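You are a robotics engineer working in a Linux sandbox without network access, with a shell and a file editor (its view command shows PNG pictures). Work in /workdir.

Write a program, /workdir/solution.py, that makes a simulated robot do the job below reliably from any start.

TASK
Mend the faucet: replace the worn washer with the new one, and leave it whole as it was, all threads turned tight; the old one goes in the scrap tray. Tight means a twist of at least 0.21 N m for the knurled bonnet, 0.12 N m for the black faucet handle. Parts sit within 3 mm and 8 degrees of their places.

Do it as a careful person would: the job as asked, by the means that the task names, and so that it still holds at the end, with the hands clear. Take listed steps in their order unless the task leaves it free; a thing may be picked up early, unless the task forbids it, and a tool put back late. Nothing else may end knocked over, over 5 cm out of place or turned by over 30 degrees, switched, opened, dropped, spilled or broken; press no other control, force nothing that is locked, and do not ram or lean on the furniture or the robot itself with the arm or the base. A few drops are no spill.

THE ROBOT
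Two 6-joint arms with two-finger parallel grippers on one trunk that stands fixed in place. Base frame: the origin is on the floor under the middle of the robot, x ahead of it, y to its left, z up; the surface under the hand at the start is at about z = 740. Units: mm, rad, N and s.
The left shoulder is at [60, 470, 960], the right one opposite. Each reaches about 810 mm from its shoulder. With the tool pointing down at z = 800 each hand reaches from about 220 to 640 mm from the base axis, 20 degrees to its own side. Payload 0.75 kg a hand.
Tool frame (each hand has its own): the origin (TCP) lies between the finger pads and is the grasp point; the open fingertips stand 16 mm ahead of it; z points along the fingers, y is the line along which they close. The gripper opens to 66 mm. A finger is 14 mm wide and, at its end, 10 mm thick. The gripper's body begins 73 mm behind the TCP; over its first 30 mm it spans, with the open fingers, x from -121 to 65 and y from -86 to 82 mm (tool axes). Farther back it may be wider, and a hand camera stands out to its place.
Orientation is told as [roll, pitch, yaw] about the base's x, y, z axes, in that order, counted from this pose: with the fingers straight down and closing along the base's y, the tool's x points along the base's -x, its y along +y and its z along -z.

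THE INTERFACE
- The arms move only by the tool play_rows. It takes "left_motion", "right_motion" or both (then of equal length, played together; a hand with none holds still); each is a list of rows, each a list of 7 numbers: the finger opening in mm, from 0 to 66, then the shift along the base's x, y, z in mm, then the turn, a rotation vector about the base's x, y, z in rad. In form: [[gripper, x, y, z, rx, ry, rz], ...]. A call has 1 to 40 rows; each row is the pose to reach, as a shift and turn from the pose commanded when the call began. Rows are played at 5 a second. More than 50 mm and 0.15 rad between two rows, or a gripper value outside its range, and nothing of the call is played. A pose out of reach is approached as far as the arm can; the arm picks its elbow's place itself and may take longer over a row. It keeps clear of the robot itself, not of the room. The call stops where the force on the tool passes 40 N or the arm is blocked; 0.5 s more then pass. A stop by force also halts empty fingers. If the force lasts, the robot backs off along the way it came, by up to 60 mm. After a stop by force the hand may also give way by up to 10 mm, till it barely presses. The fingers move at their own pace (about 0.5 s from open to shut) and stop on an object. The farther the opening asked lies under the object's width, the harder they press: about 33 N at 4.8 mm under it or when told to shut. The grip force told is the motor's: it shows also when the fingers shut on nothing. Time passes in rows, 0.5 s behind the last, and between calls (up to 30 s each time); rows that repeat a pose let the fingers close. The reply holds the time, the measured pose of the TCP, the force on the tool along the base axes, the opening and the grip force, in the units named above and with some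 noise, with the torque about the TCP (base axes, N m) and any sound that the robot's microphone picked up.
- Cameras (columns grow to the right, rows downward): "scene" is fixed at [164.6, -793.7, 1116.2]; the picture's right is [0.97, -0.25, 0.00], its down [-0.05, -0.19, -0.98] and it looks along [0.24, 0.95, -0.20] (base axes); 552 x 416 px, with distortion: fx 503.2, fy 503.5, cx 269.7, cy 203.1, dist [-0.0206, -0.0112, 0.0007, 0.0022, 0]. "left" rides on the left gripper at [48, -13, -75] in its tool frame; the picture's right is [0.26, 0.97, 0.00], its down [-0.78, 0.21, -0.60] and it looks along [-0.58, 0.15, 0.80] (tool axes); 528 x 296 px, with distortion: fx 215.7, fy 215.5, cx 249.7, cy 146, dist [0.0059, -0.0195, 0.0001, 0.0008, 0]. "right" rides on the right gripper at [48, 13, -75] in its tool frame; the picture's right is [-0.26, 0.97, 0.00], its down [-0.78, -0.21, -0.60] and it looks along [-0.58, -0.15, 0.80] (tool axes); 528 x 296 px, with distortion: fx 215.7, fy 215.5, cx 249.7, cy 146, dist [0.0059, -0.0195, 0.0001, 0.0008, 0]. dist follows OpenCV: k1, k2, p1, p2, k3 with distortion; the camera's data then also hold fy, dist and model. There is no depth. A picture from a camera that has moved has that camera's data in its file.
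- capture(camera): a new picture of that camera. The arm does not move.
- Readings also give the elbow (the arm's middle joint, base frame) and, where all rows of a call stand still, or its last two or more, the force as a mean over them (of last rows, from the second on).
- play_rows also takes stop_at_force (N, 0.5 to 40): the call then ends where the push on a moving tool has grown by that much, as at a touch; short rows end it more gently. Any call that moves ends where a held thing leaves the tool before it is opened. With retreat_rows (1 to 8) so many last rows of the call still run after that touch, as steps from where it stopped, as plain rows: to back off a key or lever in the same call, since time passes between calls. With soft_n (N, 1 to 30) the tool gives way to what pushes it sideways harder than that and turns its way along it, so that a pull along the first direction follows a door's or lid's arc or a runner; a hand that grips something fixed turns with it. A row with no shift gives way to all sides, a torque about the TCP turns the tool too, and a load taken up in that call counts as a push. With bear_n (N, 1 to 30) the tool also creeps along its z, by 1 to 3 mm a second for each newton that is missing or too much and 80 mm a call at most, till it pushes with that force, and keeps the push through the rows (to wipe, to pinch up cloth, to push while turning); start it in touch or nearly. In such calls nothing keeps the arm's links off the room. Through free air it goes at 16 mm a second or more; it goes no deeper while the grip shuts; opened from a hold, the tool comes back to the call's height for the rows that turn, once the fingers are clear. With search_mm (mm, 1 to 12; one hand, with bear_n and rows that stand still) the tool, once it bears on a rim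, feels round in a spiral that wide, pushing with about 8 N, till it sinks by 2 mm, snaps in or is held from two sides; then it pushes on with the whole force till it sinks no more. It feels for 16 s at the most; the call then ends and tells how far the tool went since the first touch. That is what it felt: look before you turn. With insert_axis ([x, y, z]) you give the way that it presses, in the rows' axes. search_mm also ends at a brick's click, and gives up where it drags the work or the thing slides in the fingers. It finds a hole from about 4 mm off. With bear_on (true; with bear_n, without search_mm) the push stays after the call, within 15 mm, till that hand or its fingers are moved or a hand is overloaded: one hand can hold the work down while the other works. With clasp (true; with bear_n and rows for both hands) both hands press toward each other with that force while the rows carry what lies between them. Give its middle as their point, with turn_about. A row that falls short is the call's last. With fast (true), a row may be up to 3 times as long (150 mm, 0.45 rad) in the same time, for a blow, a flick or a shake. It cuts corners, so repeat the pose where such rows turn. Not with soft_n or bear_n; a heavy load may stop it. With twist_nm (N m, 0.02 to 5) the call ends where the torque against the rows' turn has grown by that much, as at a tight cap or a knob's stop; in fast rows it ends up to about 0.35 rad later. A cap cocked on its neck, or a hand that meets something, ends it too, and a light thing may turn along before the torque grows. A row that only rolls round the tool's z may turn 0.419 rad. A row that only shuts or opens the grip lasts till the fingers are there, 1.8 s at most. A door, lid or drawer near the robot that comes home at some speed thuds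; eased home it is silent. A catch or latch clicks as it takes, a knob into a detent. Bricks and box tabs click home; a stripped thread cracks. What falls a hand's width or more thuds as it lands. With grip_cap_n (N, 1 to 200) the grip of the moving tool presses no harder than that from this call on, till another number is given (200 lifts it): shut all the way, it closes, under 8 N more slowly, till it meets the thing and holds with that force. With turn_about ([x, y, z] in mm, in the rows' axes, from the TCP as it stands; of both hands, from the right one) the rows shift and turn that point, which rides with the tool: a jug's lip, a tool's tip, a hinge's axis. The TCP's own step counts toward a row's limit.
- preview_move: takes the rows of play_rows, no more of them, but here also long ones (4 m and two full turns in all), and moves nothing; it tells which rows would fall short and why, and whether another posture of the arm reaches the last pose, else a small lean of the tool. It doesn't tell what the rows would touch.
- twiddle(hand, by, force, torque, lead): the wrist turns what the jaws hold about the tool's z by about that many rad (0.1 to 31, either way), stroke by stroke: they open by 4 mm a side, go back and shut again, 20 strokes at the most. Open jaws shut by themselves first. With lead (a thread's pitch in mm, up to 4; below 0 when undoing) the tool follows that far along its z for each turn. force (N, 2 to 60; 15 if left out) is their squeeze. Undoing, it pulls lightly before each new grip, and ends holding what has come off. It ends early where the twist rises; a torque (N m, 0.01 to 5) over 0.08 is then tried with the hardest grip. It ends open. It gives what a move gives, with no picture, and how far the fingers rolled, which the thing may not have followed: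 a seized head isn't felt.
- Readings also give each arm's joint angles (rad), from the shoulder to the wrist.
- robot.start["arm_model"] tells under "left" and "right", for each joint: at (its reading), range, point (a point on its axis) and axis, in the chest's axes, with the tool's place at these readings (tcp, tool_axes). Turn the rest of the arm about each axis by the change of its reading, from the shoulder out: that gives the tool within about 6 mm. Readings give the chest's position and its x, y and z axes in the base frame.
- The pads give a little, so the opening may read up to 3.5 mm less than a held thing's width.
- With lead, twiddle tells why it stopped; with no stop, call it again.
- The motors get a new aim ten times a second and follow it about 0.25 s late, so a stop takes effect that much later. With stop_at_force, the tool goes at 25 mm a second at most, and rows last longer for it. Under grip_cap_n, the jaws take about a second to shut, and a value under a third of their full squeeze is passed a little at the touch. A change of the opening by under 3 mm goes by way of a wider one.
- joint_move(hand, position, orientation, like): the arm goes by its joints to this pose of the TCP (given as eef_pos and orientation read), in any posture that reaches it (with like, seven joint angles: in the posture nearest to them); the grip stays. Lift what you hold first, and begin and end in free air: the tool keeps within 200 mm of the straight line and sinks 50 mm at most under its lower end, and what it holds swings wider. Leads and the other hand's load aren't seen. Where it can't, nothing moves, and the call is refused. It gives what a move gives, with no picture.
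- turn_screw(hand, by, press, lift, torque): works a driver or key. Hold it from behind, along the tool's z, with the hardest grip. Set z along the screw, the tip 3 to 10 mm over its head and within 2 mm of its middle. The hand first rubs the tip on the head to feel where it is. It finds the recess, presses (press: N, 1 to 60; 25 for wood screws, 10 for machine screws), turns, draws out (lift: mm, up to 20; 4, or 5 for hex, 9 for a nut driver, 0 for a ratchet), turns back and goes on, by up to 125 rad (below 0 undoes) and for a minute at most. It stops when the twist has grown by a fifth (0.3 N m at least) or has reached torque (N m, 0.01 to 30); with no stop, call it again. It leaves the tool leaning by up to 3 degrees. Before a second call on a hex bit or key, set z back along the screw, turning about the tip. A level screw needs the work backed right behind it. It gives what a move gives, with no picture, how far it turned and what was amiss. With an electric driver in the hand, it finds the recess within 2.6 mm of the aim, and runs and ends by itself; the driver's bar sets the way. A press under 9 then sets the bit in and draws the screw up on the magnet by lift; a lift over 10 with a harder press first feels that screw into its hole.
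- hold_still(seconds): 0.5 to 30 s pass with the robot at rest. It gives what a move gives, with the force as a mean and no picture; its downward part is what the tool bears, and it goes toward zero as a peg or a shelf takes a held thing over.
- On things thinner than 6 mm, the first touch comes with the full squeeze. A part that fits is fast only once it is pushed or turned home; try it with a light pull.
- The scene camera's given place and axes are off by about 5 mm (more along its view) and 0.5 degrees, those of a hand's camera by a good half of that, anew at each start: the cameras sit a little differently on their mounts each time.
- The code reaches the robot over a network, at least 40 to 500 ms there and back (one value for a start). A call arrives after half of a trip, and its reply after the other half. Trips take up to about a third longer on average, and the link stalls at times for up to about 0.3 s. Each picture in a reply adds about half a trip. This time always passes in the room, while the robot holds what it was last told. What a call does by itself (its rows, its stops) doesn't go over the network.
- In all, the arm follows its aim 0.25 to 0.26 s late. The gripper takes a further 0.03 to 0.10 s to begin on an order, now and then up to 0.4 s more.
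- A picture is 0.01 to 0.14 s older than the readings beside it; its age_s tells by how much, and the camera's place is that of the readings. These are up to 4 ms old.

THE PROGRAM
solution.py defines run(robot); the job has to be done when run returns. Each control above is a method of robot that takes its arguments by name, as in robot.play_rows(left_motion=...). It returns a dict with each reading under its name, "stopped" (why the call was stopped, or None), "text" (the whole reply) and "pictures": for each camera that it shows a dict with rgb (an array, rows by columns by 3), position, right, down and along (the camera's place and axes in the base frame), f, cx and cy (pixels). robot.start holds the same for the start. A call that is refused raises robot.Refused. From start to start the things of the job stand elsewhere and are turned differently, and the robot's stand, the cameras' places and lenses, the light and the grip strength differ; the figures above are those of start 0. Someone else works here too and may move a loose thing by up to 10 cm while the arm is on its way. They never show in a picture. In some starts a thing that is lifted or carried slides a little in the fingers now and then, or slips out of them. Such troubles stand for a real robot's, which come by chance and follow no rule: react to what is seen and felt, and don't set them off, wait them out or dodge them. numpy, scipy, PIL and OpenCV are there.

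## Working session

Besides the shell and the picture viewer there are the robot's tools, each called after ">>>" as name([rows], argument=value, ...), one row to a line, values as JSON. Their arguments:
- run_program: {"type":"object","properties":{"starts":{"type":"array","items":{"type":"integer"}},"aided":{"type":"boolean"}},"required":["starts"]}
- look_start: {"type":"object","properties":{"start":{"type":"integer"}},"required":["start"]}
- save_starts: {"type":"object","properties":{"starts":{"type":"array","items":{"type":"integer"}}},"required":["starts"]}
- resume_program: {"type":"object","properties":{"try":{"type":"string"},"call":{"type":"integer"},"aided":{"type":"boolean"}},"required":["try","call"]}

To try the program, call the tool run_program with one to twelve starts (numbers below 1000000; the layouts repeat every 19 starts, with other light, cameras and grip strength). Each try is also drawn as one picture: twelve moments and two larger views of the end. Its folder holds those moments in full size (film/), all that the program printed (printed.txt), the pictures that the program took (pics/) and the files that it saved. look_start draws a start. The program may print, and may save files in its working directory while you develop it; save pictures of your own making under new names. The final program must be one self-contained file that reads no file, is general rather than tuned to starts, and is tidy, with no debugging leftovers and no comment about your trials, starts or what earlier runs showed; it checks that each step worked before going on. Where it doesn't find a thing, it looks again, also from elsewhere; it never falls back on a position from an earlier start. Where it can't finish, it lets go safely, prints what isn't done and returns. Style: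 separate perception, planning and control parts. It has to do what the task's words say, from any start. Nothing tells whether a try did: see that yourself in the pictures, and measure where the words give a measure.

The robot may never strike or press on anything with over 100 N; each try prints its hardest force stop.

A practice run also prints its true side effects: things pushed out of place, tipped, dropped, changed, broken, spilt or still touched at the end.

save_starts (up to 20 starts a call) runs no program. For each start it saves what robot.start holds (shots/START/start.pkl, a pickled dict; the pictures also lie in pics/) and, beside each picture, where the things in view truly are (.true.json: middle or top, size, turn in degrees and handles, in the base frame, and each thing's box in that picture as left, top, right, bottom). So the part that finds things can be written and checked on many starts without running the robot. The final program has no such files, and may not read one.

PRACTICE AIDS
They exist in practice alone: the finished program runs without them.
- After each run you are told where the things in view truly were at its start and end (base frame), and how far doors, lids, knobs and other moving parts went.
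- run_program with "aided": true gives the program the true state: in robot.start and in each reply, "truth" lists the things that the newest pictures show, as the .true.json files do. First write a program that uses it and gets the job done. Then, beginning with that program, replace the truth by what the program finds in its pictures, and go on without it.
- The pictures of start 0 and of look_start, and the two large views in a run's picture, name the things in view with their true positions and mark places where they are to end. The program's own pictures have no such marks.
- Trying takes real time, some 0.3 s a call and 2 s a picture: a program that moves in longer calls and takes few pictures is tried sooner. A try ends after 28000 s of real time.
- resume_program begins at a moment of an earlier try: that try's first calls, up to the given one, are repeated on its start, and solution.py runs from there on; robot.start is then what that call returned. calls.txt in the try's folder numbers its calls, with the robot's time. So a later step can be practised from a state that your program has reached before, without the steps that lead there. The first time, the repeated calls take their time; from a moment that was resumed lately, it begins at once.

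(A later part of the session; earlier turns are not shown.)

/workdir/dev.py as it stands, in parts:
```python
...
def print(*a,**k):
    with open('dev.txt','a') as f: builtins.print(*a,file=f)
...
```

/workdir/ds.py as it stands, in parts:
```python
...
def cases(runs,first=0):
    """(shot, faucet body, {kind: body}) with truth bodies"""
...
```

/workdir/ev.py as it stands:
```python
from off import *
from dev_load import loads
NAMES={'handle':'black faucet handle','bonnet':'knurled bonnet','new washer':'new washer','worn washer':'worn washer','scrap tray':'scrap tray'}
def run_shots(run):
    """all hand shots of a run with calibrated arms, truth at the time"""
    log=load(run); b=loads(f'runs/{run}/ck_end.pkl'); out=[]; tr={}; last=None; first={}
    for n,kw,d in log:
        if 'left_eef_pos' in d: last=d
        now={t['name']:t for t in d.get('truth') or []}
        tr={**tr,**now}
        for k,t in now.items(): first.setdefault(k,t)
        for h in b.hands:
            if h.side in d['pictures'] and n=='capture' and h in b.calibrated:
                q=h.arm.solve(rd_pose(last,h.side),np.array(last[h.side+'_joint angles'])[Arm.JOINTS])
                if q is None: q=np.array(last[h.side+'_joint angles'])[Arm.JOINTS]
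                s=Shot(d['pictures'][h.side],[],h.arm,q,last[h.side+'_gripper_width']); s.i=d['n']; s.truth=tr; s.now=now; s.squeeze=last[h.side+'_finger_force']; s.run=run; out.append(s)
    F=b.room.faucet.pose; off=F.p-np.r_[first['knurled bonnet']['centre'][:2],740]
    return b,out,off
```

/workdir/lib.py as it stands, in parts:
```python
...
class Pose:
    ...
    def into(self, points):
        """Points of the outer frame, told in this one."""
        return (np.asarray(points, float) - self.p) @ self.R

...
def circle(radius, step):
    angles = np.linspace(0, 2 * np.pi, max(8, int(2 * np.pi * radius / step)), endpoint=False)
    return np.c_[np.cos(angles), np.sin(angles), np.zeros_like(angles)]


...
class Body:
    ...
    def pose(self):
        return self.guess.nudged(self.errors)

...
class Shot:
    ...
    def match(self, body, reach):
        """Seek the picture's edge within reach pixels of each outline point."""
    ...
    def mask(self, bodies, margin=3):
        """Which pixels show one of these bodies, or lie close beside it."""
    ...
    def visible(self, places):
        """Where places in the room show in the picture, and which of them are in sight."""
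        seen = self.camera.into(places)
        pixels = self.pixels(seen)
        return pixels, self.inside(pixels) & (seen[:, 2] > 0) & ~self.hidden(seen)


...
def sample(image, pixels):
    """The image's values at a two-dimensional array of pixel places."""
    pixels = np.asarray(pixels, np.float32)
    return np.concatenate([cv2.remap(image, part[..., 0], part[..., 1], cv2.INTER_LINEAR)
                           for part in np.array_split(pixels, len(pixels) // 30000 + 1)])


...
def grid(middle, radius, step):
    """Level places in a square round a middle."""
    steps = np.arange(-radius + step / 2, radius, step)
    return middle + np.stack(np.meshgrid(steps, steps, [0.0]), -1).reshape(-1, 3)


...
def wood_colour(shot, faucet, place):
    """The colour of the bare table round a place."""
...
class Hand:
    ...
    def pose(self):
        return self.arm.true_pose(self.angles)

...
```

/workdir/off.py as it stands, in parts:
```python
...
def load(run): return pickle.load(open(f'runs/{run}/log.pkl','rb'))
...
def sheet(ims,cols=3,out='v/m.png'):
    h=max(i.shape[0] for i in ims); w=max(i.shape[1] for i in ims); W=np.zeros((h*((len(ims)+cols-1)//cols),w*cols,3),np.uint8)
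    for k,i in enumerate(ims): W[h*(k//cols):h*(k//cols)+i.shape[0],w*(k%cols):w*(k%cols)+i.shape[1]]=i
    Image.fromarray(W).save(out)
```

```bash
cd /workdir; cat /tmp/r0.txt | cut -c1-400; grep -n "turn_in\|tighten" runs/028_start150/dev.txt | cut -c1-200 | head -40; cat lc.py
```

```text
bonnet hit 28 
 miss [] 
 fallen [('819', 411, 385, 1.6)] 
 neg 26 false [] 
 dz [-2.53 -1.93 -1.03 -0.49  0.26] time [ 4.55 18.04]
new washer hit 84 
 miss [('041', 21, 346), ('821', 21, 357)] 
 fallen [] 
 neg 22 false [] 
 dz [-1.15 -0.85 -0.12  0.59  0.71] time [0.9  5.22]
handle hit 46 
 miss [('045', 324, 192)] 
 fallen [] 
 neg 22 false [] 
 dz [-1.82 -1.7  -1.01 -0.16  0.52] time [17.04 44.79]
scrap tray hit 55 
 miss [('041', 348, 193)] 
 fallen [] 
 neg 20 false [] 
 dz [-2.7  -2.38  0.55  3.48  3.81] time [ 5.09 13.8 ]
113:#231 tighten(bonnet)
126:#275  tighten -> True 
148:#306 tighten(handle)
161:#342  tighten -> True 
import sys; from off import *
log=load(sys.argv[1]); a,b=int(sys.argv[2]),int(sys.argv[3]); h=sys.argv[4] if len(sys.argv)>4 else 'right'
for n,kw,d in log:
    if a<=d['n']<=b and h+'_eef_pos' in d:
        m=kw.get(h+'_motion'); s=''
        if m: s='%d rows last %s'%(len(m),np.array(m[-1]))
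        elif n=='joint_move': s=str(np.array(kw['position']))
        print(d['n'],n[:5],s,'|',np.array(d[h+'_eef_pos']),np.array(d[h+'_orientation']),'w',d[h+'_gripper_width'],'F',np.array(d[h+'_wrist_force']),'tz %.2f'%d[h+'_torque'][2],(d.get('stopped') or '')[:40])
```

```bash
cd /workdir && ls runs/028_start150; cat runs/028_start150/printed.txt | cut -c1-600 | tail -20; cat dev.py | head -120
```

```text
calls.txt
ck_end.pkl
ck_find_faucet.pkl
ck_find_new_washer.pkl
ck_find_scrap_tray.pkl
ck_finish.pkl
ck_install_bonnet.pkl
ck_install_handle.pkl
ck_install_new_washer.pkl
ck_remove_bonnet.pkl
ck_remove_handle.pkl
ck_scrap_worn_washer.pkl
dev.txt
film
film.png
log.pkl
pics
printed.txt
solution.py
The faucet is mended.
import pickle, time, os, sys, traceback
np.set_printoptions(linewidth=200,suppress=True,precision=2)
Hand.squeeze=property(lambda h:h.reply[h.side+'_finger_force'])
Hand.twist=property(lambda h:float(np.array(h.reply[h.side+'_torque'])@h.read_pose.R[:,2]))
class Log:
    def __init__(s,robot,base=0):
        s.r=robot; s.log=[]; s.start=robot.start; s.Refused=robot.Refused; s.n=base; s.truth={}; s.add('start',{},robot.start)
    def add(s,name,kw,rep):
        d={k:v for k,v in rep.items() if k!='pictures'}
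        d['pictures']={c:dict(p) for c,p in rep.get('pictures',{}).items()}
        tr=rep.get('truth') or []
        for t in (tr['things'] if isinstance(tr,dict) else tr): s.truth[t['name']]=t
        d['n']=s.n
        s.log.append((name,kw,d))
    def __getattr__(s,name):
        def f(**kw):
            s.n+=1
            rep=getattr(s.r,name)(**kw); s.add(name,kw,rep)
            if name not in('play_rows','capture','joint_move') or rep.get('stopped'): print('--',s.n,name,{k:v for k,v in kw.items() if 'motion' not in k},'stopped=',rep.get('stopped'),'|',said(rep))
            elif said(rep) and name=='play_rows': print('--',s.n,said(rep))
            return rep
        return f
    def save(s): pickle.dump(s.log,open('log.pkl','wb'))
def said(rep):
    return ' / '.join(l for l in rep.get('text','').split('\n') if l.strip() and not l.startswith(('stops so far','left_','right_','chest','time_s','left joints','right joints')))[:600]
class Pk(pickle.Pickler):
    def persistent_id(s,o):
        if isinstance(o,Log): return 'robot'
        if isinstance(o,Kind): return 'cls:'+next(k for k,v in globals().items() if v is o)
        if isinstance(o,type) and globals().get(o.__name__) is o and o.__module__==Pose.__module__: return 'cls:'+o.__name__
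class Un(pickle.Unpickler):
    robot=None
    def persistent_load(s,p): return s.robot if p=='robot' else globals()[p[4:]]
def dumps(o,name):
    import copyreg
    class P(Pk):
        def reducer_override(s,o):
            if not isinstance(o,(type,Log)) and type(o).__module__==Pose.__module__ and hasattr(o,'__dict__') and type(o).__name__ in globals():
                return copyreg._reconstructor,(type(o),object,None),o.__dict__
            return NotImplemented
    P(open(name,'wb')).dump(o)
def loads(name,robot=None):
    u=Un(open(name,'rb')); u.robot=robot; return u.load()
def state(h,label=''):
    P=h.pose; r=h.reply; s=h.side
    print(label,'#',h.robot.n,'p',P.p,'tilt',np.degrees(P.R[:2,2]),'yaw %.0f'%np.degrees(Pose(R=P.R@TOOL_DOWN).yaw),'w',h.opening,h.squeeze,'F',r[s+'_wrist_force'],r[s+'_torque'],'c',h.bands.centre*1e3,'b',h.bands.band*1e3)
import builtins
def print(*a,**k):
    with open('dev.txt','a') as f: builtins.print(*a,file=f)
def oops(): print(traceback.format_exc()); builtins.print(traceback.format_exc().splitlines()[-1])
def ck(b,name):
    n=b.robot.n; print('CK',name,n)
    dumps(b,'ck_%s.pkl'%name.replace(' ','_'))
DEPTH=[0]
def brief(v):
    if isinstance(v,Kind): return v.name
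    if isinstance(v,Hand): return v.side
    if isinstance(v,Body): return ('held' if v.held else 'body')+brief(v.pose)
    if isinstance(v,Pose): return '<%s t%s>'%(v.p.round(1),np.degrees(v.R[:2,2]).round(1))
    if isinstance(v,(float,np.floating)): return '%.2f'%v
    if isinstance(v,(tuple,list)): return '('+','.join(map(brief,v))+')'
    if isinstance(v,(Shot,Arm,Room,Bench)): return ''
    return str(v)
ROBOT=[None]
def traced(f,extra=None,enter=True):
    def g(*a,**k):
        if isinstance(a[0],Bench): ROBOT[0]=a[0].robot
        n=lambda:getattr(ROBOT[0],'n',0)
        head='%s(%s)'%(f.__name__,' '.join(filter(None,map(brief,a))))
        if enter: print(' '*DEPTH[0]+'#%d'%n(),head)
        DEPTH[0]+=1
        try: v=f(*a,**k)
        except Trouble as e: print(' '*DEPTH[0]+'#%d !!'%n(),f.__name__,e); raise
        finally: DEPTH[0]-=1
        x=extra(v,*a) if extra else ''
        if not enter or v is not None or x: print(' '*DEPTH[0]+'#%d'%n(),head if not enter else ' '+f.__name__,'->',brief(v),x)
        return v
    return g
def hs(h): return 'at%s w%.1f f%.0f F%s'%(brief(h.pose),h.opening,h.squeeze,h.reply[h.side+'_wrist_force'])
LAST={}
_search=search
def search(*a):
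    v=_search(*a); LAST['s']=v[0][0] if v else 0; return v
_support=Fit.support
def _sup(s,b):
    LAST['u']=_support(s,b); return LAST['u']
Fit.support=_sup
for n in 'find_faucet find free_place pick set_down fetch drop_in_tray take_off put_on tighten is_seated leave_stem is_scrapped'.split(): setattr(Bench,n,traced(getattr(Bench,n)))
Bench.calibrate=traced(Bench.calibrate,lambda v,b,h:'%s %s %s sup %.2f'%(b.room.faucet.pose.p,np.degrees(h.arm.errors[:6]),h.arm.errors[6:9],LAST['u']))
Bench.grip_on_stem=traced(Bench.grip_on_stem,lambda v,b,*a:hs(b.main),False)
Bench.comes_free=traced(Bench.comes_free,lambda v,b,*a:hs(b.main),False)
Hand.sink=traced(Hand.sink,lambda v,h,*a:hs(h),False)
Hand.jiggle=traced(Hand.jiggle,lambda v,h,*a:hs(h),False)
_settle=Hand.settle
def settle(h,pose,*a):
    M=[]; om=h.miss
    def miss(p): M.append(om(p)); return M[-1]
    h.miss=miss
    try: _settle(h,pose,*a)
    finally:
        del h.miss
        if len(M)>5: print(' '*DEPTH[0]+'#%d settle'%h.robot.n,np.array(M).round(1),'stretch %.0f'%h.arm.stretch(pose))
Hand.settle=settle
Bench.reconcile=traced(Bench.reconcile,lambda v,b,*a:str(b.room.faucet.pose.p),False)
is_over_tray=traced(is_over_tray,None,False)
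_roll=Hand.roll
def roll(h,by,pace=.4,**o):
    w=h.wound; z=h.pose.p[2]; v=_roll(h,by,pace,**o)
    if h.grip==0: print(' '*DEPTH[0]+'#%d roll %.2f went %.2f dz %.1f twist %.2f'%(h.robot.n,by,h.wound-w,h.pose.p[2]-z,h.twist),v[:50])
    else: LAST['free']=h.twist
    return v
Hand.roll=roll
spot=traced(spot,lambda v,*a:'score %.2f'%LAST['s'],False)
spot_held=traced(spot_held,lambda v,*a:'sup %.2f'%LAST['u'],False)
height_over_seat=traced(height_over_seat,lambda v,*a:'sup %.2f'%LAST['u'],False)
is_bare=traced(is_bare,None,False); Bench.slip_over=traced(Bench.slip_over); _gp=grasp_pose; plan_drop=traced(plan_drop,None,False); plan_insertion=traced(plan_insertion,None,False)
```

```bash
cd /workdir && for s in 150 148 151; do echo == $s; grep -n -A16 "tighten(" runs/028_start$s/dev.txt | grep -v grip_on_stem | cut -c1-170; done
```

```text
== 150
113:#231 tighten(bonnet)
115- #238 roll -5.50 went -5.49 dz -1.4 twist -0.03 
117- #247 roll -5.50 went -5.49 dz -1.8 twist -0.05 
119- #257 roll -5.50 went -5.49 dz -1.5 twist -0.04 
121--- 265 play_rows {'twist_nm': 0.08} stopped= stopped in row 20 (right hand): the torque grew by the amount asked; the commanded pose is now the measured one | stopped
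122- #266 roll -5.50 went -2.59 dz -0.8 twist 0.02 stopped in row 20 (right hand): the torque grew by
124--- 273 play_rows {'twist_nm': 0.42} stopped= stopped in row 19 (right hand): the torque grew by the amount asked; the commanded pose is now the measured one | stopped
125- #274 roll -1.15 went -0.47 dz -0.3 twist 0.00 stopped in row 19 (right hand): the torque grew by
126-#275  tighten -> True 
127-#275 leave_stem()
128-#278 is_seated(bonnet)
129- #280 height_over_seat(bonnet <[400.5 -55.7 739.3] t[ 0. -0.]>) -> 1.03 sup 0.75
--
148:#306 tighten(handle)
150- #311 roll -5.50 went -5.49 dz -1.7 twist -0.03 
152- #319 roll -5.50 went -5.49 dz -1.5 twist -0.05 
154- #326 roll -5.50 went -5.49 dz -1.6 twist 0.01 
156--- 333 play_rows {'twist_nm': 0.08} stopped= stopped in row 19 (right hand): the torque grew by the amount asked; the commanded pose is now the measured one | stopped
157- #334 roll -5.50 went -2.45 dz -0.9 twist 0.00 stopped in row 19 (right hand): the torque grew by
159--- 340 play_rows {'twist_nm': 0.36} stopped= stopped in row 12 (right hand): the torque grew by the amount asked; the commanded pose is now the measured one | stopped
160- #341 roll -1.15 went -0.25 dz -0.1 twist 0.01 stopped in row 12 (right hand): the torque grew by
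161-#342  tighten -> True 
162-#342 leave_stem()
163-#344 is_seated(handle)
164- #346 height_over_seat(handle <[400.5 -55.7 739.3] t[ 0. -0.]>) -> 0.95 sup 0.81
== 148
112:#235 tighten(bonnet)
114- #243 roll -5.50 went -5.50 dz -1.3 twist -0.05 
116- #251 roll -5.50 went -5.49 dz -1.7 twist -0.07 
118- #259 roll -5.50 went -5.50 dz -1.8 twist -0.07 
120--- 268 play_rows {'twist_nm': 0.08} stopped= stopped in row 20 (right hand): the torque grew by the amount asked; the commanded pose is now the measured one | stopped
121- #269 roll -5.50 went -2.59 dz -1.0 twist -0.02 stopped in row 20 (right hand): the torque grew by
123--- 276 play_rows {'twist_nm': 0.42} stopped= stopped in row 16 (right hand): the torque grew by the amount asked; the commanded pose is now the measured one | stopped
124- #277 roll -1.15 went -0.40 dz -0.5 twist -0.01 stopped in row 16 (right hand): the torque grew by
125-#278  tighten -> True 
126-#278 leave_stem()
127-#281 is_seated(bonnet)
128- #283 height_over_seat(bonnet <[ 503.9 -114.2  742.5] t[-0.  0.]>) -> 0.62 sup 0.72
--
148:#309 tighten(handle)
150- #315 roll -5.50 went -5.49 dz -1.4 twist -0.07 
151-  #323 settle [1.9 1.  1.  2.4 1.7 1.1] stretch -15
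153- #326 roll -5.50 went -5.49 dz -1.3 twist -0.02 
155- #333 roll -5.50 went -5.49 dz -1.8 twist -0.07 
156-  #342 settle [1.5 1.6 1.2 1.1 2.5 2.6 0.7] stretch -15
158--- 345 play_rows {'twist_nm': 0.08} stopped= stopped in row 19 (right hand): the torque grew by the amount asked; the commanded pose is now the measured one | stopped
159- #346 roll -5.50 went -2.38 dz -0.8 twist -0.01 stopped in row 19 (right hand): the torque grew by
161--- 352 play_rows {'twist_nm': 0.36} stopped= stopped in row 14 (right hand): the torque grew by the amount asked; the commanded pose is now the measured one | stopped
162- #353 roll -1.15 went -0.30 dz 0.1 twist 0.05 stopped in row 14 (right hand): the torque grew by
163-#354  tighten -> True 
164-#354 leave_stem()
== 151
116:#252 tighten(bonnet)
118- #259 roll -5.50 went -5.49 dz -1.6 twist -0.07 
120- #265 roll -5.50 went -5.49 dz -1.6 twist -0.03 
122- #273 roll -5.50 went -5.49 dz -1.9 twist -0.05 
124--- 282 play_rows {'twist_nm': 0.08} stopped= stopped in row 21 (right hand): the torque grew by the amount asked; the commanded pose is now the measured one | stopped
125- #283 roll -5.50 went -2.66 dz -0.9 twist -0.02 stopped in row 21 (right hand): the torque grew by
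127--- 290 play_rows {'twist_nm': 0.42} stopped= stopped in row 14 (right hand): the torque grew by the amount asked; the commanded pose is now the measured one | stopped
128- #291 roll -1.15 went -0.34 dz -0.2 twist 0.01 stopped in row 14 (right hand): the torque grew by
129-#292  tighten -> True 
130-#292 leave_stem()
131-#295 is_seated(bonnet)
132- #297 height_over_seat(bonnet <[ 493.8 -101.1  740.4] t[-0.  0.]>) -> 0.68 sup 0.81
--
152:#330 tighten(handle)
154- #335 roll -5.50 went -5.50 dz 1.9 twist -0.03 
155-  #343 settle [1.7 2.9 2.7 2.1 1.7 0.5] stretch -15
157- #346 roll -5.50 went -5.50 dz -1.1 twist -0.07 
159- #354 roll -5.50 went -5.49 dz -1.1 twist -0.03 
161- #362 roll -5.50 went -5.49 dz -1.1 twist -0.01 
163--- 370 play_rows {'twist_nm': 0.08} stopped= stopped in row 16 (right hand): the torque grew by the amount asked; the commanded pose is now the measured one | stopped
164- #371 roll -5.50 went -2.10 dz -0.6 twist -0.03 stopped in row 16 (right hand): the torque grew by
166--- 379 play_rows {'twist_nm': 0.36} stopped= stopped in row 14 (right hand): the torque grew by the amount asked; the commanded pose is now the measured one | stopped
167- #380 roll -1.15 went -0.30 dz -0.0 twist 0.04 stopped in row 14 (right hand): the torque grew by
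168-#381  tighten -> True 
```

```bash
cd /workdir && cat > t71.py <<'EOF'
import sys,pickle,numpy as np
# yaw of the true part against the calls of a run
for run in sys.argv[2:]:
    log=pickle.load(open(f'runs/{run}/log.pkl','rb'))
    print('==',run)
    last=None
    for n,kw,d in log:
        tr=d.get('truth') or []
        for t in (tr['things'] if isinstance(tr,dict) else tr):
            if sys.argv[1] in t['name'] and 'teal' not in t['name']:
                v=(tuple(np.round(t.get('middle',t.get('top')),1)),t.get('turn',t.get('turn_deg')))
                if v!=last: print(d['n'],n,v)
                last=v
EOF
python - <<'EOF'
import pickle
log=pickle.load(open('/workdir/runs/028_start150/log.pkl','rb'))
tr=log[0][2]['truth']
t=(tr['things'] if isinstance(tr,dict) else tr)
print(t[1] if len(t)>1 else t)
EOF
```

```text
{'name': 'knurled bonnet', 'centre': [400.0, -60.0, 854.0], 'size': [30.0, 30.0, 20.0], 'yaw': -90.0, 'tilt': 0, 'foot_top_z': [844.0, 864.0]}
```

```bash
cd /workdir && for s in 160 179; do echo == $s; grep -n -B14 -A16 "no longer free" runs/028_start$s/dev.txt | grep -v grip_on_stem | cut -c1-190 | head -44; done; grep -n "def is_bare" -A22 src/40_finding.py; grep -n "def wood_colour" -A14 src/*.py
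```

```text
== 160
41- #95 roll 5.50 went 5.49 dz 0.9 twist 0.04 
43- #102 roll 5.50 went 5.50 dz 1.1 twist 0.06 
45- #108 roll 5.50 went 5.49 dz 0.9 twist 0.06 
47- #114 roll 5.50 went 5.50 dz 0.8 twist -0.03 
48- #116 comes_free() -> True at<[ 493.  -108.   881.3] t[0.1 0.7]> w27.9 f33 F[9.3, 7.3, 0.4]
49- #118 spot_held(bonnet <[-0.   0.   7.2] t[0.3 0. ]>) -> held<[ 0.  -0.3  6.2] t[0.4 0.7]> sup 0.26
50- #118 leave_stem()
51-#119 set_down(right [ 319.47 -309.4   743.41])
52- #122 spot_held(bonnet <[ 0.  -0.3  6.2] t[0.4 0.7]>) -> held<[ 0.2 -0.3  5.8] t[0.3 0.8]> sup 0.26
53- #122 is_bare(<[ 492.7 -107.8  743.4] t[-0.  0.]> [ 319.47 -309.4   743.41] 30 0) -> False 
54: #122 !! set_down the place for the bonnet is no longer free
55:Trouble: the place for the bonnet is no longer free.
56-#122 back_off()
57-#123 lay_aside(right)
58- #123 free_place(bonnet right)
59-  #125 is_bare(<[ 492.7 -107.8  743.4] t[-0.  0.]> [ 489.82 -347.87  743.41] 35 0.30) -> True 
60- #125  free_place -> [ 489.82 -347.87  743.41] 
61- #125 set_down(right [ 489.82 -347.87  743.41])
62-  #127 spot_held(bonnet <[ 0.2 -0.3  5.8] t[0.3 0.8]>) -> held<[ 0.3 -0.3  5.6] t[0.  0.7]> sup 0.26
63-  #127 is_bare(<[ 492.7 -107.8  743.4] t[-0.  0.]> [ 489.82 -347.87  743.41] 30 0) -> True 
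64-  #133 sink(right <[ 489.9 -347.5  748.8] t[-0.5  0.5]>) -> 11.03 at<[ 493.2 -347.4  760.4] t[-0.1  0.7]> w27.9 f33 F[-5.5, -1.8, -0.3]
65-CK remove_bonnet 135
66-#135 find(scrap tray)
67- #137 spot(() scrap tray <[ 492.7 -107.8  743.4] t[-0.  0.]> [ 415.29 -241.97  740.49] 130 [ 0. -0.  1.]) -> body<[ 412.1 -242.8  742.5] t[-0.  0.]> score 0.94
68-#137 take_off(worn washer)
70- #145 comes_free() -> True at<[ 493.3 -107.5  881.9] t[0.  0.2]> w19.1 f33 F[16.8, 13.5, 0.9]
71- #147 spot_held(worn washer <[ 0.  0. 13.] t[-0.1  0. ]>) -> held<[-0.7 -0.2 11.1] t[0. 0.]> sup 0.23
== 179
42- #103 roll 5.50 went 5.50 dz 0.8 twist 0.00 
44- #110 roll 5.50 went 5.50 dz 1.1 twist 0.04 
46- #118 roll 5.50 went 5.50 dz 0.7 twist -0.02 
47-  #125 settle [2.5 1.8 1.2 1.1 1.3 0.9] stretch -31
49- #127 roll 5.50 went 5.50 dz 0.6 twist -0.02 
50- #129 comes_free() -> True at<[ 496.7 -110.2  875.7] t[-0.3  0.2]> w27.8 f33 F[3.3, 2.5, -2.4]
51- #131 spot_held(bonnet <[0.  0.  7.2] t[-0.2  0. ]>) -> held<[-0.  -0.3  6.8] t[0.3 0.6]> sup 0.32
52- #131 leave_stem()
53-#132 set_down(right [ 320.64 -320.16  741.27])
54- #135 spot_held(bonnet <[-0.  -0.3  6.8] t[0.3 0.6]>) -> held<[-0.1 -0.4  7. ] t[0.4 0.2]> sup 0.32
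55- #135 is_bare(<[ 495.5 -110.   741.3] t[-0.  0.]> [ 320.64 -320.16  741.27] 30 0) -> False 
56: #135 !! set_down the place for the bonnet is no longer free
57:Trouble: the place for the bonnet is no longer free.
58-#135 back_off()
59-#136 lay_aside(right)
60- #136 free_place(bonnet right)
61-  #138 is_bare(<[ 495.5 -110.   741.3] t[-0.  0.]> [ 490.66 -350.04  741.27] 35 0.30) -> False 
62-  #140 is_bare(<[ 495.5 -110.   741.3] t[-0.  0.]> [ 340.66 -360.15  741.27] 35 0.30) -> True 
63- #140  free_place -> [ 340.66 -360.15  741.27] 
64- #140 set_down(right [ 340.66 -360.15  741.27])
65-  #142 spot_held(bonnet <[-0.1 -0.4  7. ] t[0.4 0.2]>) -> held<[-0.1 -0.3  7. ] t[0.4 0.4]> sup 0.32
66-  #142 is_bare(<[ 495.5 -110.   741.3] t[-0.  0.]> [ 340.66 -360.15  741.27] 30 0) -> True 
67-  #147 sink(right <[ 340.5 -359.9  748. ] t[-0.5  0.2]>) -> 10.42 at<[ 340.7 -359.2  758.7] t[-0.4  0.5]> w27.7 f33 F[-3.0, -0.3, -2.2]
68-CK remove_bonnet 149
69-#149 find(scrap tray)
70- #151 spot(() scrap tray <[ 495.5 -110.   741.3] t[-0.  0.]> [ 415.62 -242.93  739.02] 130 [-0. -0.  1.]) -> body<[ 414.8 -244.5  739.6] t[-0.  0.]> score 0.93
71-#151 take_off(worn washer)
73- #159 comes_free() -> True at<[ 496.1 -109.5  886.8] t[-0.2 -0.3]> w19.2 f34 F[0.1, -0.3, -2.0]
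111:def is_bare(shot, faucet, place, radius, least_seen):
112-    """Whether the shot shows nothing but wood within radius of a place, and at least a share of that."""
113-    places = grid(place, radius, 3.0)
114-    pixels, seen = shot.visible(places[np.linalg.norm(places - place, axis=1) < radius])
115-    seen &= sample(np.float32(shot.mask([body for body in shot.bodies if body.held], 8)), pixels[None])[0] == 0
116-    odd, wood = np.zeros(len(seen), bool), wood_colour(shot, faucet, place)
117-    for tint, limit in ((redness, 0.09), (greyness, 0.33), (brightness, -0.9)):
118-        level = cv2.GaussianBlur(tint(shot.smooth), (0, 0), 1.0)
119-        odd |= (sample(level, pixels[None])[0] - tint(wood)) / limit > 1
120-    return seen.mean() >= least_seen and odd[seen].sum() < 0.04 * len(seen)
121-
122-
123-def place_camera(wide, narrow):
124-    """Learn roughly where a hand's camera sits, from what changes in its picture as the fingers close in."""
125-    change = np.abs(np.log(wide.smooth + 0.04) - np.log(narrow.smooth + 0.04)).max(2, keepdims=True)
126-    rgb = np.repeat(np.interp(change, (0.2, 0.9), (200, 50)), 3, axis=2)
127-    shot = Shot({**narrow.picture, "rgb": rgb}, [], narrow.arm, narrow.angles, narrow.opening)
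128-    Fit([shot.arm]).add(shot, shot.fingers, brightness)
129-
130-
131-def spot_held(shot, part, guess):
132-    """How a part sits in the fingers, which centre it but let it slide and pivot; None if it is not seen there."""
133-    def fitted(pose, spread, head_start=0):
src/40_finding.py:51:def wood_colour(shot, faucet, place):
src/40_finding.py-52-    """The colour of the bare table round a place."""
src/40_finding.py-53-    places = faucet.out([(x, y, 0) for x in np.arange(*WORKPLACE[:, 0], 15) for y in np.arange(*WORKPLACE[:, 1], 15)])
src/40_finding.py-54-    pixels, seen = shot.visible(places[np.argsort(np.linalg.norm(places - place, axis=1))])
src/40_finding.py-55-    colours = sample(shot.smooth, pixels[None])[0]
src/40_finding.py-56-    nearest = colours[seen & (redness(colours) < TRAY_REDNESS)][:150]
src/40_finding.py-57-    return np.median(nearest if len(nearest) > 20 else shot.smooth.reshape(-1, 3), axis=0)
src/40_finding.py-58-
src/40_finding.py-59-
src/40_finding.py-60-def has_colour(shot, mask, colour, places, faucet):
src/40_finding.py-61-    pixels, seen = shot.visible(places)
src/40_finding.py-62-    seen &= sample(np.float32(mask), pixels[None])[0] == 0
src/40_finding.py-63-    if seen.mean() < 0.25:
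src/40_finding.py-64-        return False
src/40_finding.py-65-    colours, wood = sample(shot.smooth, pixels[None, seen]), wood_colour(shot, faucet, places.mean(0))
```

```bash
cd /workdir && cat pv.py | head -30; python pv.py 028_start160 2 1.5 0,0,528,296 122 127 && cp v/m.png v/m1.png; grep -n "is_bare" runs/028_start179/dev.txt | head; python pv.py 028_start179 2 1.5 0,0,528,296 135 138 140 142
```

```text
import sys; from off import *
# pv.py RUN cols scale x0,y0,x1,y1 n n n ...
log=load(sys.argv[1]); cols=int(sys.argv[2]); sc=float(sys.argv[3]); c=eval(sys.argv[4]); ims=[]
for n in map(int,sys.argv[5:]):
    for name,kw,d in log:
        if d['n']==n and d['pictures']:
            p=list(d['pictures'].values())[0]; im=(255*(p['rgb']/255.)**.75).astype(np.uint8)[c[1]:c[3],c[0]:c[2]]
            im=cv2.resize(im,None,fx=sc,fy=sc,interpolation=cv2.INTER_CUBIC); cv2.putText(im,str(n),(3,14),0,.5,(255,255,0)); ims.append(im)
sheet(ims,cols)
14: #36 is_bare(<[ 495.5 -110.   741.3] t[-0.  0.]> [ 330.51 -130.16  741.27] 35 0.70) -> True 
32: #81 is_bare(<[ 495.5 -110.   741.3] t[-0.  0.]> [ 330.51 -130.16  741.27] 30 0) -> True 
37: #92 is_bare(<[ 495.5 -110.   741.3] t[-0.  0.]> [ 490.66 -350.04  741.27] 35 0.70) -> False 
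38: #94 is_bare(<[ 495.5 -110.   741.3] t[-0.  0.]> [ 320.64 -320.16  741.27] 35 0.70) -> True 
55: #135 is_bare(<[ 495.5 -110.   741.3] t[-0.  0.]> [ 320.64 -320.16  741.27] 30 0) -> False 
61:  #138 is_bare(<[ 495.5 -110.   741.3] t[-0.  0.]> [ 490.66 -350.04  741.27] 35 0.30) -> False 
62:  #140 is_bare(<[ 495.5 -110.   741.3] t[-0.  0.]> [ 340.66 -360.15  741.27] 35 0.30) -> True 
66:  #142 is_bare(<[ 495.5 -110.   741.3] t[-0.  0.]> [ 340.66 -360.15  741.27] 30 0) -> True 
```

View /workdir/v/m.png

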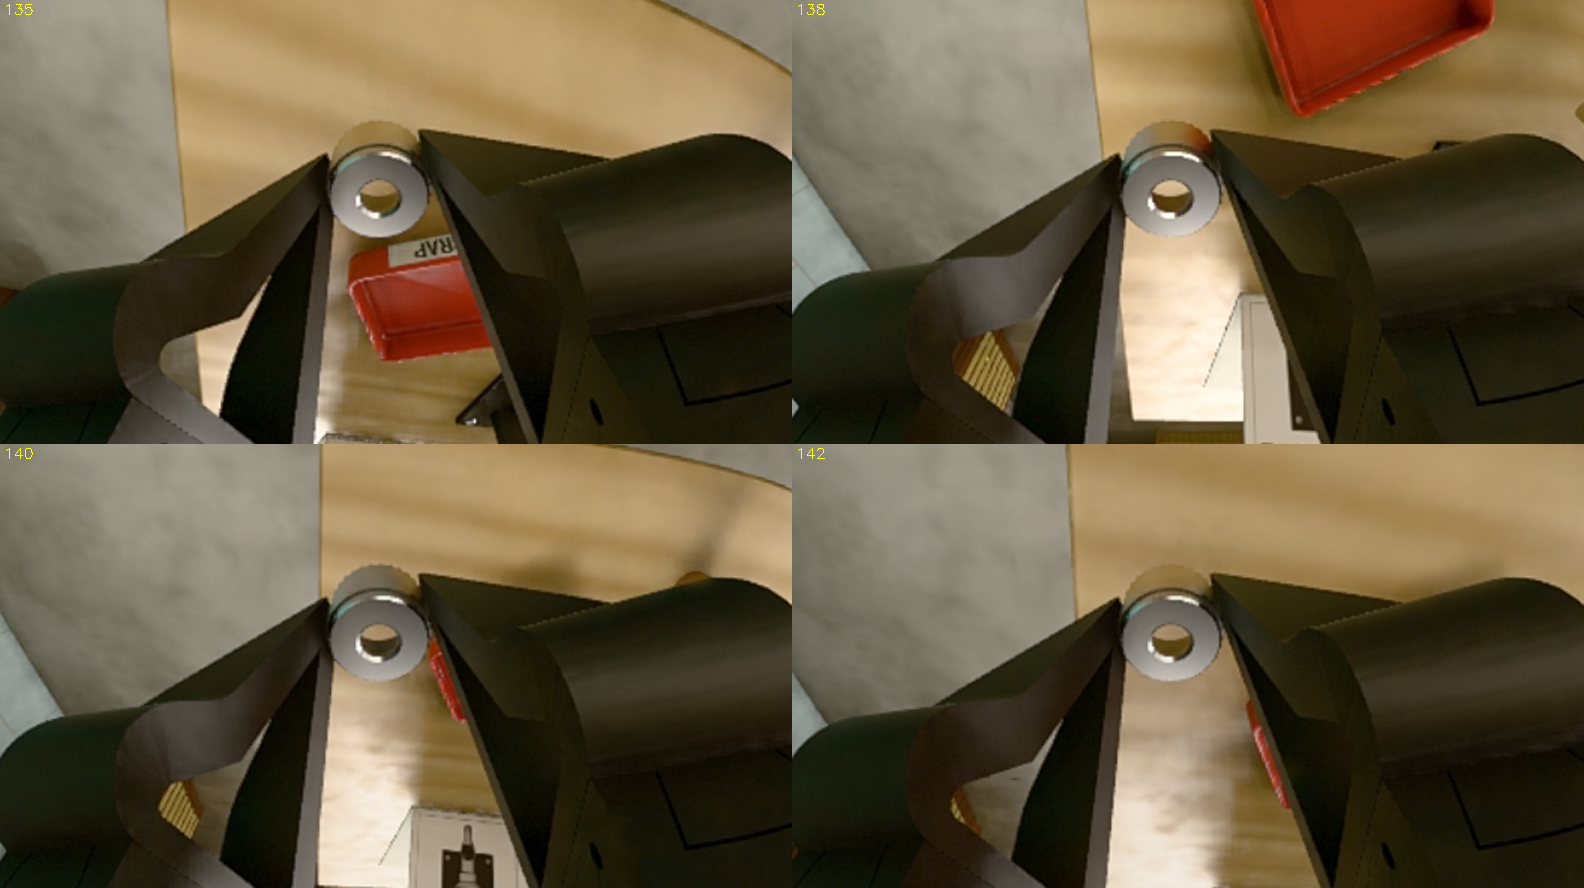

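```bash
cd /workdir && cat t68.py; cat ds.py | head -60; sed -n 1,70p src/40_finding.py
```

```text
from ds import *
import re,sys
R=[d for d in sorted(os.listdir('runs')) if d[:3] in('019','020','021','027')]
calls={}
for d in R:
    for l in open(f'runs/{d}/dev.txt'):
        m=re.match(r'\s*#(\d+) is_bare\(<.*?> \[(.*?)\] (\d+) ([\d.]+)\) -> (\w+)',l)
        if m: calls.setdefault((d,int(m[1])),[]).append((np.array(m[2].split(),float),int(m[3]),float(m[4]),m[5]))
TAB=np.array([(x,y,0) for x in range(-240,135,15) for y in range(-295,345,15)],float)
def wood(s,F,place,var):
    P={0:grid(F.out((-40,0,0)),180,15),1:F.out(TAB),2:F.out(TAB),3:F.out(TAB)}[var]
    px,seen=s.visible(P); C=sample(s.smooth,px[None])[0]
    if var: seen&=redness(C)<.8
    if var==2:
        d=np.where(seen,np.linalg.norm(P-place,axis=1),1e9); seen&=d<=np.sort(d)[150]
    if var==3:
        d=np.where(seen,np.linalg.norm(P-s.camera.p,axis=1),1e9); seen&=d<=np.sort(d)[300]
    return C[seen] if seen.sum()>20 else s.smooth.reshape(-1,3)
out=[]
for s,F,B in cases(R[int(sys.argv[1])::2],20):
    for place,rad,least,res in calls.get((s.run,s.i),[]):
        s.bodies=[F,s.fingers]+list(B.values())
        places=grid(place,rad,3.); px,seen=s.visible(places[np.linalg.norm(places-place,axis=1)<rad])
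        seen&=sample(np.float32(s.mask([x for x in s.bodies if x.held],8)),px[None])[0]==0
        if seen.sum()<5: continue
        row=[]
        for var in range(4):
            C=wood(s,F.pose,place,var); r=[]
            for tint,limit in ((redness,.09),(greyness,.33),(brightness,-.9)):
                lv=cv2.GaussianBlur(tint(s.smooth),(0,0),1.); e=(sample(lv,px[None])[0]-np.median(tint(C)))[seen]/limit
                r.append(np.sort(e)[::-1][min(int(.04*len(seen)),len(e)-1)])
            row.append(r)
        out.append((s.run,s.i,res,np.array(row)))
pickle.dump(out,open('v/bare%s.pkl'%sys.argv[1],'wb'))
from ev import *
def truth_body(k,t,off):
    c=np.array(t['centre'])+off
    if k is TRAY: return Body(k.solids,upright(c-11*Z,np.radians(t['yaw'])))
    return Body(k.solids,upright(c+(31*Z if k is HANDLE else 0)))
KINDS=(TRAY,HANDLE,BONNET,NEW_WASHER,WORN_WASHER)
def cases(runs,first=0):
    """(shot, faucet body, {kind: body}) with truth bodies"""
    for run in runs:
        b,S,off=run_shots(run); F=b.room.faucet
        for s in S:
            if s.i<first: continue
            P=s.arm.true_pose(s.angles)
            B={k:truth_body(k,s.truth[NAMES[k.name]],off) for k in KINDS if NAMES[k.name] in s.truth}
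            for k,body in B.items():
                if k is not TRAY and s.squeeze>20 and length(body.pose.p-P.p)<45: B[k]=Body(k.solids,P.inverse()@body.pose,held=True)
            s.main=s.arm is b.main.arm
            yield s,F,B
def on_table(k,B): return k in B and not B[k].held and B[k].pose.p[2]<(770 if k is not HANDLE else 815)
R16=['016_start%d'%k for k in (0,1,3,4,6,9,10,12,13,15,16)]; R14=['014_start%d'%k for k in (0,2,5,7,11,14)]
def crop(s,p,r=32,sc=2):
    u=np.clip(s.pixels(s.camera.into(p)),0,s.size).round().astype(int); im=np.pad((255*s.rgb**.8).astype(np.uint8),((r,r),(r,r),(0,0)))
    c=cv2.resize(im[u[1]:u[1]+2*r,u[0]:u[0]+2*r],None,fx=sc,fy=sc,interpolation=cv2.INTER_CUBIC); cv2.putText(c,'%s/%d'%(s.run[2]+s.run[9:],s.i),(1,10),0,.35,(255,255,0)); return c
# =====================================================================================
# Perception: finding things
# =====================================================================================

FAUCET_SCORE = 0.33  # the least edge score at which the faucet counts as seen
THING_MERIT = 1.05  # the least sum of edge score, support and evidence at which a loose thing does
TRAY_REDNESS = 0.8  # no wood is as red as this
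score_of = itemgetter(0)


def grid(middle, radius, step):
    """Level places in a square round a middle."""
    steps = np.arange(-radius + step / 2, radius, step)
    return middle + np.stack(np.meshgrid(steps, steps, [0.0]), -1).reshape(-1, 3)


def slide(shot, field, body, shifts, among=()):
    """The edge scores of a body's outline under each of some shifts, and where the outline then shows."""
    points, normals, looks = (part[::len(part) // 100 + 1] for part in shot.outline(body, among))
    if len(points) < 6:
        return np.zeros(len(shifts)), np.zeros((len(shifts), 1, 2))
    relation = shot.relation(body)
    pixels = shot.pixels(np.float32(relation.out(points) + (shifts @ body.pose.R @ relation.R.T)[:, None]))
    return edge_scores(field, pixels, normals, looks), pixels


def search(shot, level, mask, solids, rests, middle, radius, blur):
    """Slide a shape over a level square, in each rest; (score, pose) of where it fits the shot, the best first."""
    field, camera, found = gradients([level], blur, mask), shot.camera, []
    tile = 2 * radius / np.ceil(2 * radius / (0.25 * length(camera.p - middle)))
    for centre in grid(middle, radius, tile):
        if not shot.inside(shot.pixels(camera.into(centre)), -30):
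            continue
        shifts = grid(np.zeros(3), tile / 2, 1.2 * blur * length(camera.p - centre) / shot.focus[0])
        for rest in rests:
            scores, pixels = slide(shot, field, Body(solids, rest.shifted(centre)), shifts)
            in_sight = sample(np.float32(~mask), pixels[None, scores.argmax()]).mean()
            found.append((float(scores.max() / max(in_sight, 0.6)), rest.shifted(centre + shifts[scores.argmax()])))
    return sorted(found, key=score_of, reverse=True)


def spot_faucet(shot):
    """The whole faucet, roughly, wherever it stands on the table before the robot; None if it is not seen."""
    rests = [upright((0, 0, 0), yaw) for yaw in (-0.3, 0, 0.3)]
    found = search(shot, brightness(shot.smooth), shot.mask(shot.bodies), WHOLE_FAUCET, rests,
                   np.array([430, 0, TABLE_Z]), 300, 1.6)
    if found and found[0][0] > FAUCET_SCORE:
        return Body(WHOLE_FAUCET, found[0][1], (20, 20, 5, 0, 0, 0.1))


def wood_colour(shot, faucet, place):
    """The colour of the bare table round a place."""
    places = faucet.out([(x, y, 0) for x in np.arange(*WORKPLACE[:, 0], 15) for y in np.arange(*WORKPLACE[:, 1], 15)])
    pixels, seen = shot.visible(places[np.argsort(np.linalg.norm(places - place, axis=1))])
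    colours = sample(shot.smooth, pixels[None])[0]
    nearest = colours[seen & (redness(colours) < TRAY_REDNESS)][:150]
    return np.median(nearest if len(nearest) > 20 else shot.smooth.reshape(-1, 3), axis=0)


def has_colour(shot, mask, colour, places, faucet):
    pixels, seen = shot.visible(places)
    seen &= sample(np.float32(mask), pixels[None])[0] == 0
    if seen.mean() < 0.25:
        return False
    colours, wood = sample(shot.smooth, pixels[None, seen]), wood_colour(shot, faucet, places.mean(0))
    return all(low < np.median(tint(colours)) - tint(wood) < high for tint, (low, high) in colour.items())


def candidates(shot, kind, guise, faucet, middle, radius):
    """The (score, pose) of what has a thing's outline and colour on the table round middle, the best first."""
```

```bash
cd /workdir && cat > t72.py <<'EOF'
from ds import *
import re,sys
R=sys.argv[1:]
calls={}
for d in R:
    for l in open(f'runs/{d}/dev.txt'):
        m=re.match(r'\s*#(\d+) is_bare\(<.*?> \[(.*?)\] (\d+) ([\d.]+)\) -> (\w+)',l)
        if m and m[5]=='False': calls.setdefault((d,int(m[1])),[]).append((np.array(m[2].split(),float),int(m[3]),float(m[4]),m[5]))
ims=[]
for s,F,B in cases([d for d in R if any(k[0]==d for k in calls)],20):
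    for place,rad,least,res in calls.get((s.run,s.i),[]):
        s.bodies=[F,s.fingers]+list(B.values())
        places=grid(place,rad,3.); px,seen=s.visible(places[np.linalg.norm(places-place,axis=1)<rad])
        seen&=sample(np.float32(s.mask([x for x in s.bodies if x.held],8)),px[None])[0]==0
        wood=wood_colour(s,F.pose,place); r=[]
        im=cv2.resize((255*s.rgb**.8).astype(np.uint8),None,fx=1.5,fy=1.5)
        for u in px[seen]: cv2.circle(im,tuple((u*1.5).astype(int)),1,(0,255,0),-1)
        for (tint,limit),col in zip(((redness,.09),(greyness,.33),(brightness,-.9)),((255,0,0),(0,0,255),(255,0,255))):
            lv=cv2.GaussianBlur(tint(s.smooth),(0,0),1.); e=(sample(lv,px[None])[0]-tint(wood))/limit
            r.append(int((e[seen]>1).sum()))
            for u in px[seen&(e>1)]: cv2.circle(im,tuple((u*1.5).astype(int)),2,col,-1)
        print(s.run,s.i,F.pose.into(place).round(),rad,least,'seen %.2f'%seen.mean(),len(seen),r,wood)
        cv2.putText(im,'%s %d'%(s.run,s.i),(3,14),0,.5,(255,255,0)); ims.append(im)
sheet(ims[:6],2)
EOF
OMP_NUM_THREADS=1 timeout 500 python t72.py $(ls runs | grep ^028)
```

```text
028_start160 84 [  -5. -240.    0.] 35 0.7 seen 1.00 429 [112, 0, 0] [0.51 0.44 0.27]
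028_start160 122 [-175. -200.    0.] 30 0.0 seen 0.53 316 [33, 0, 0] [0.43 0.37 0.22]
028_start179 92 [  -5. -240.   -0.] 35 0.7 seen 1.00 429 [268, 0, 0] [0.59 0.51 0.31]
028_start179 135 [-175. -210.   -0.] 30 0.0 seen 0.57 316 [172, 0, 0] [0.51 0.45 0.26]
028_start179 138 [  -5. -240.   -0.] 35 0.3 seen 0.29 429 [0, 0, 0] [0.5  0.39 0.22]
```

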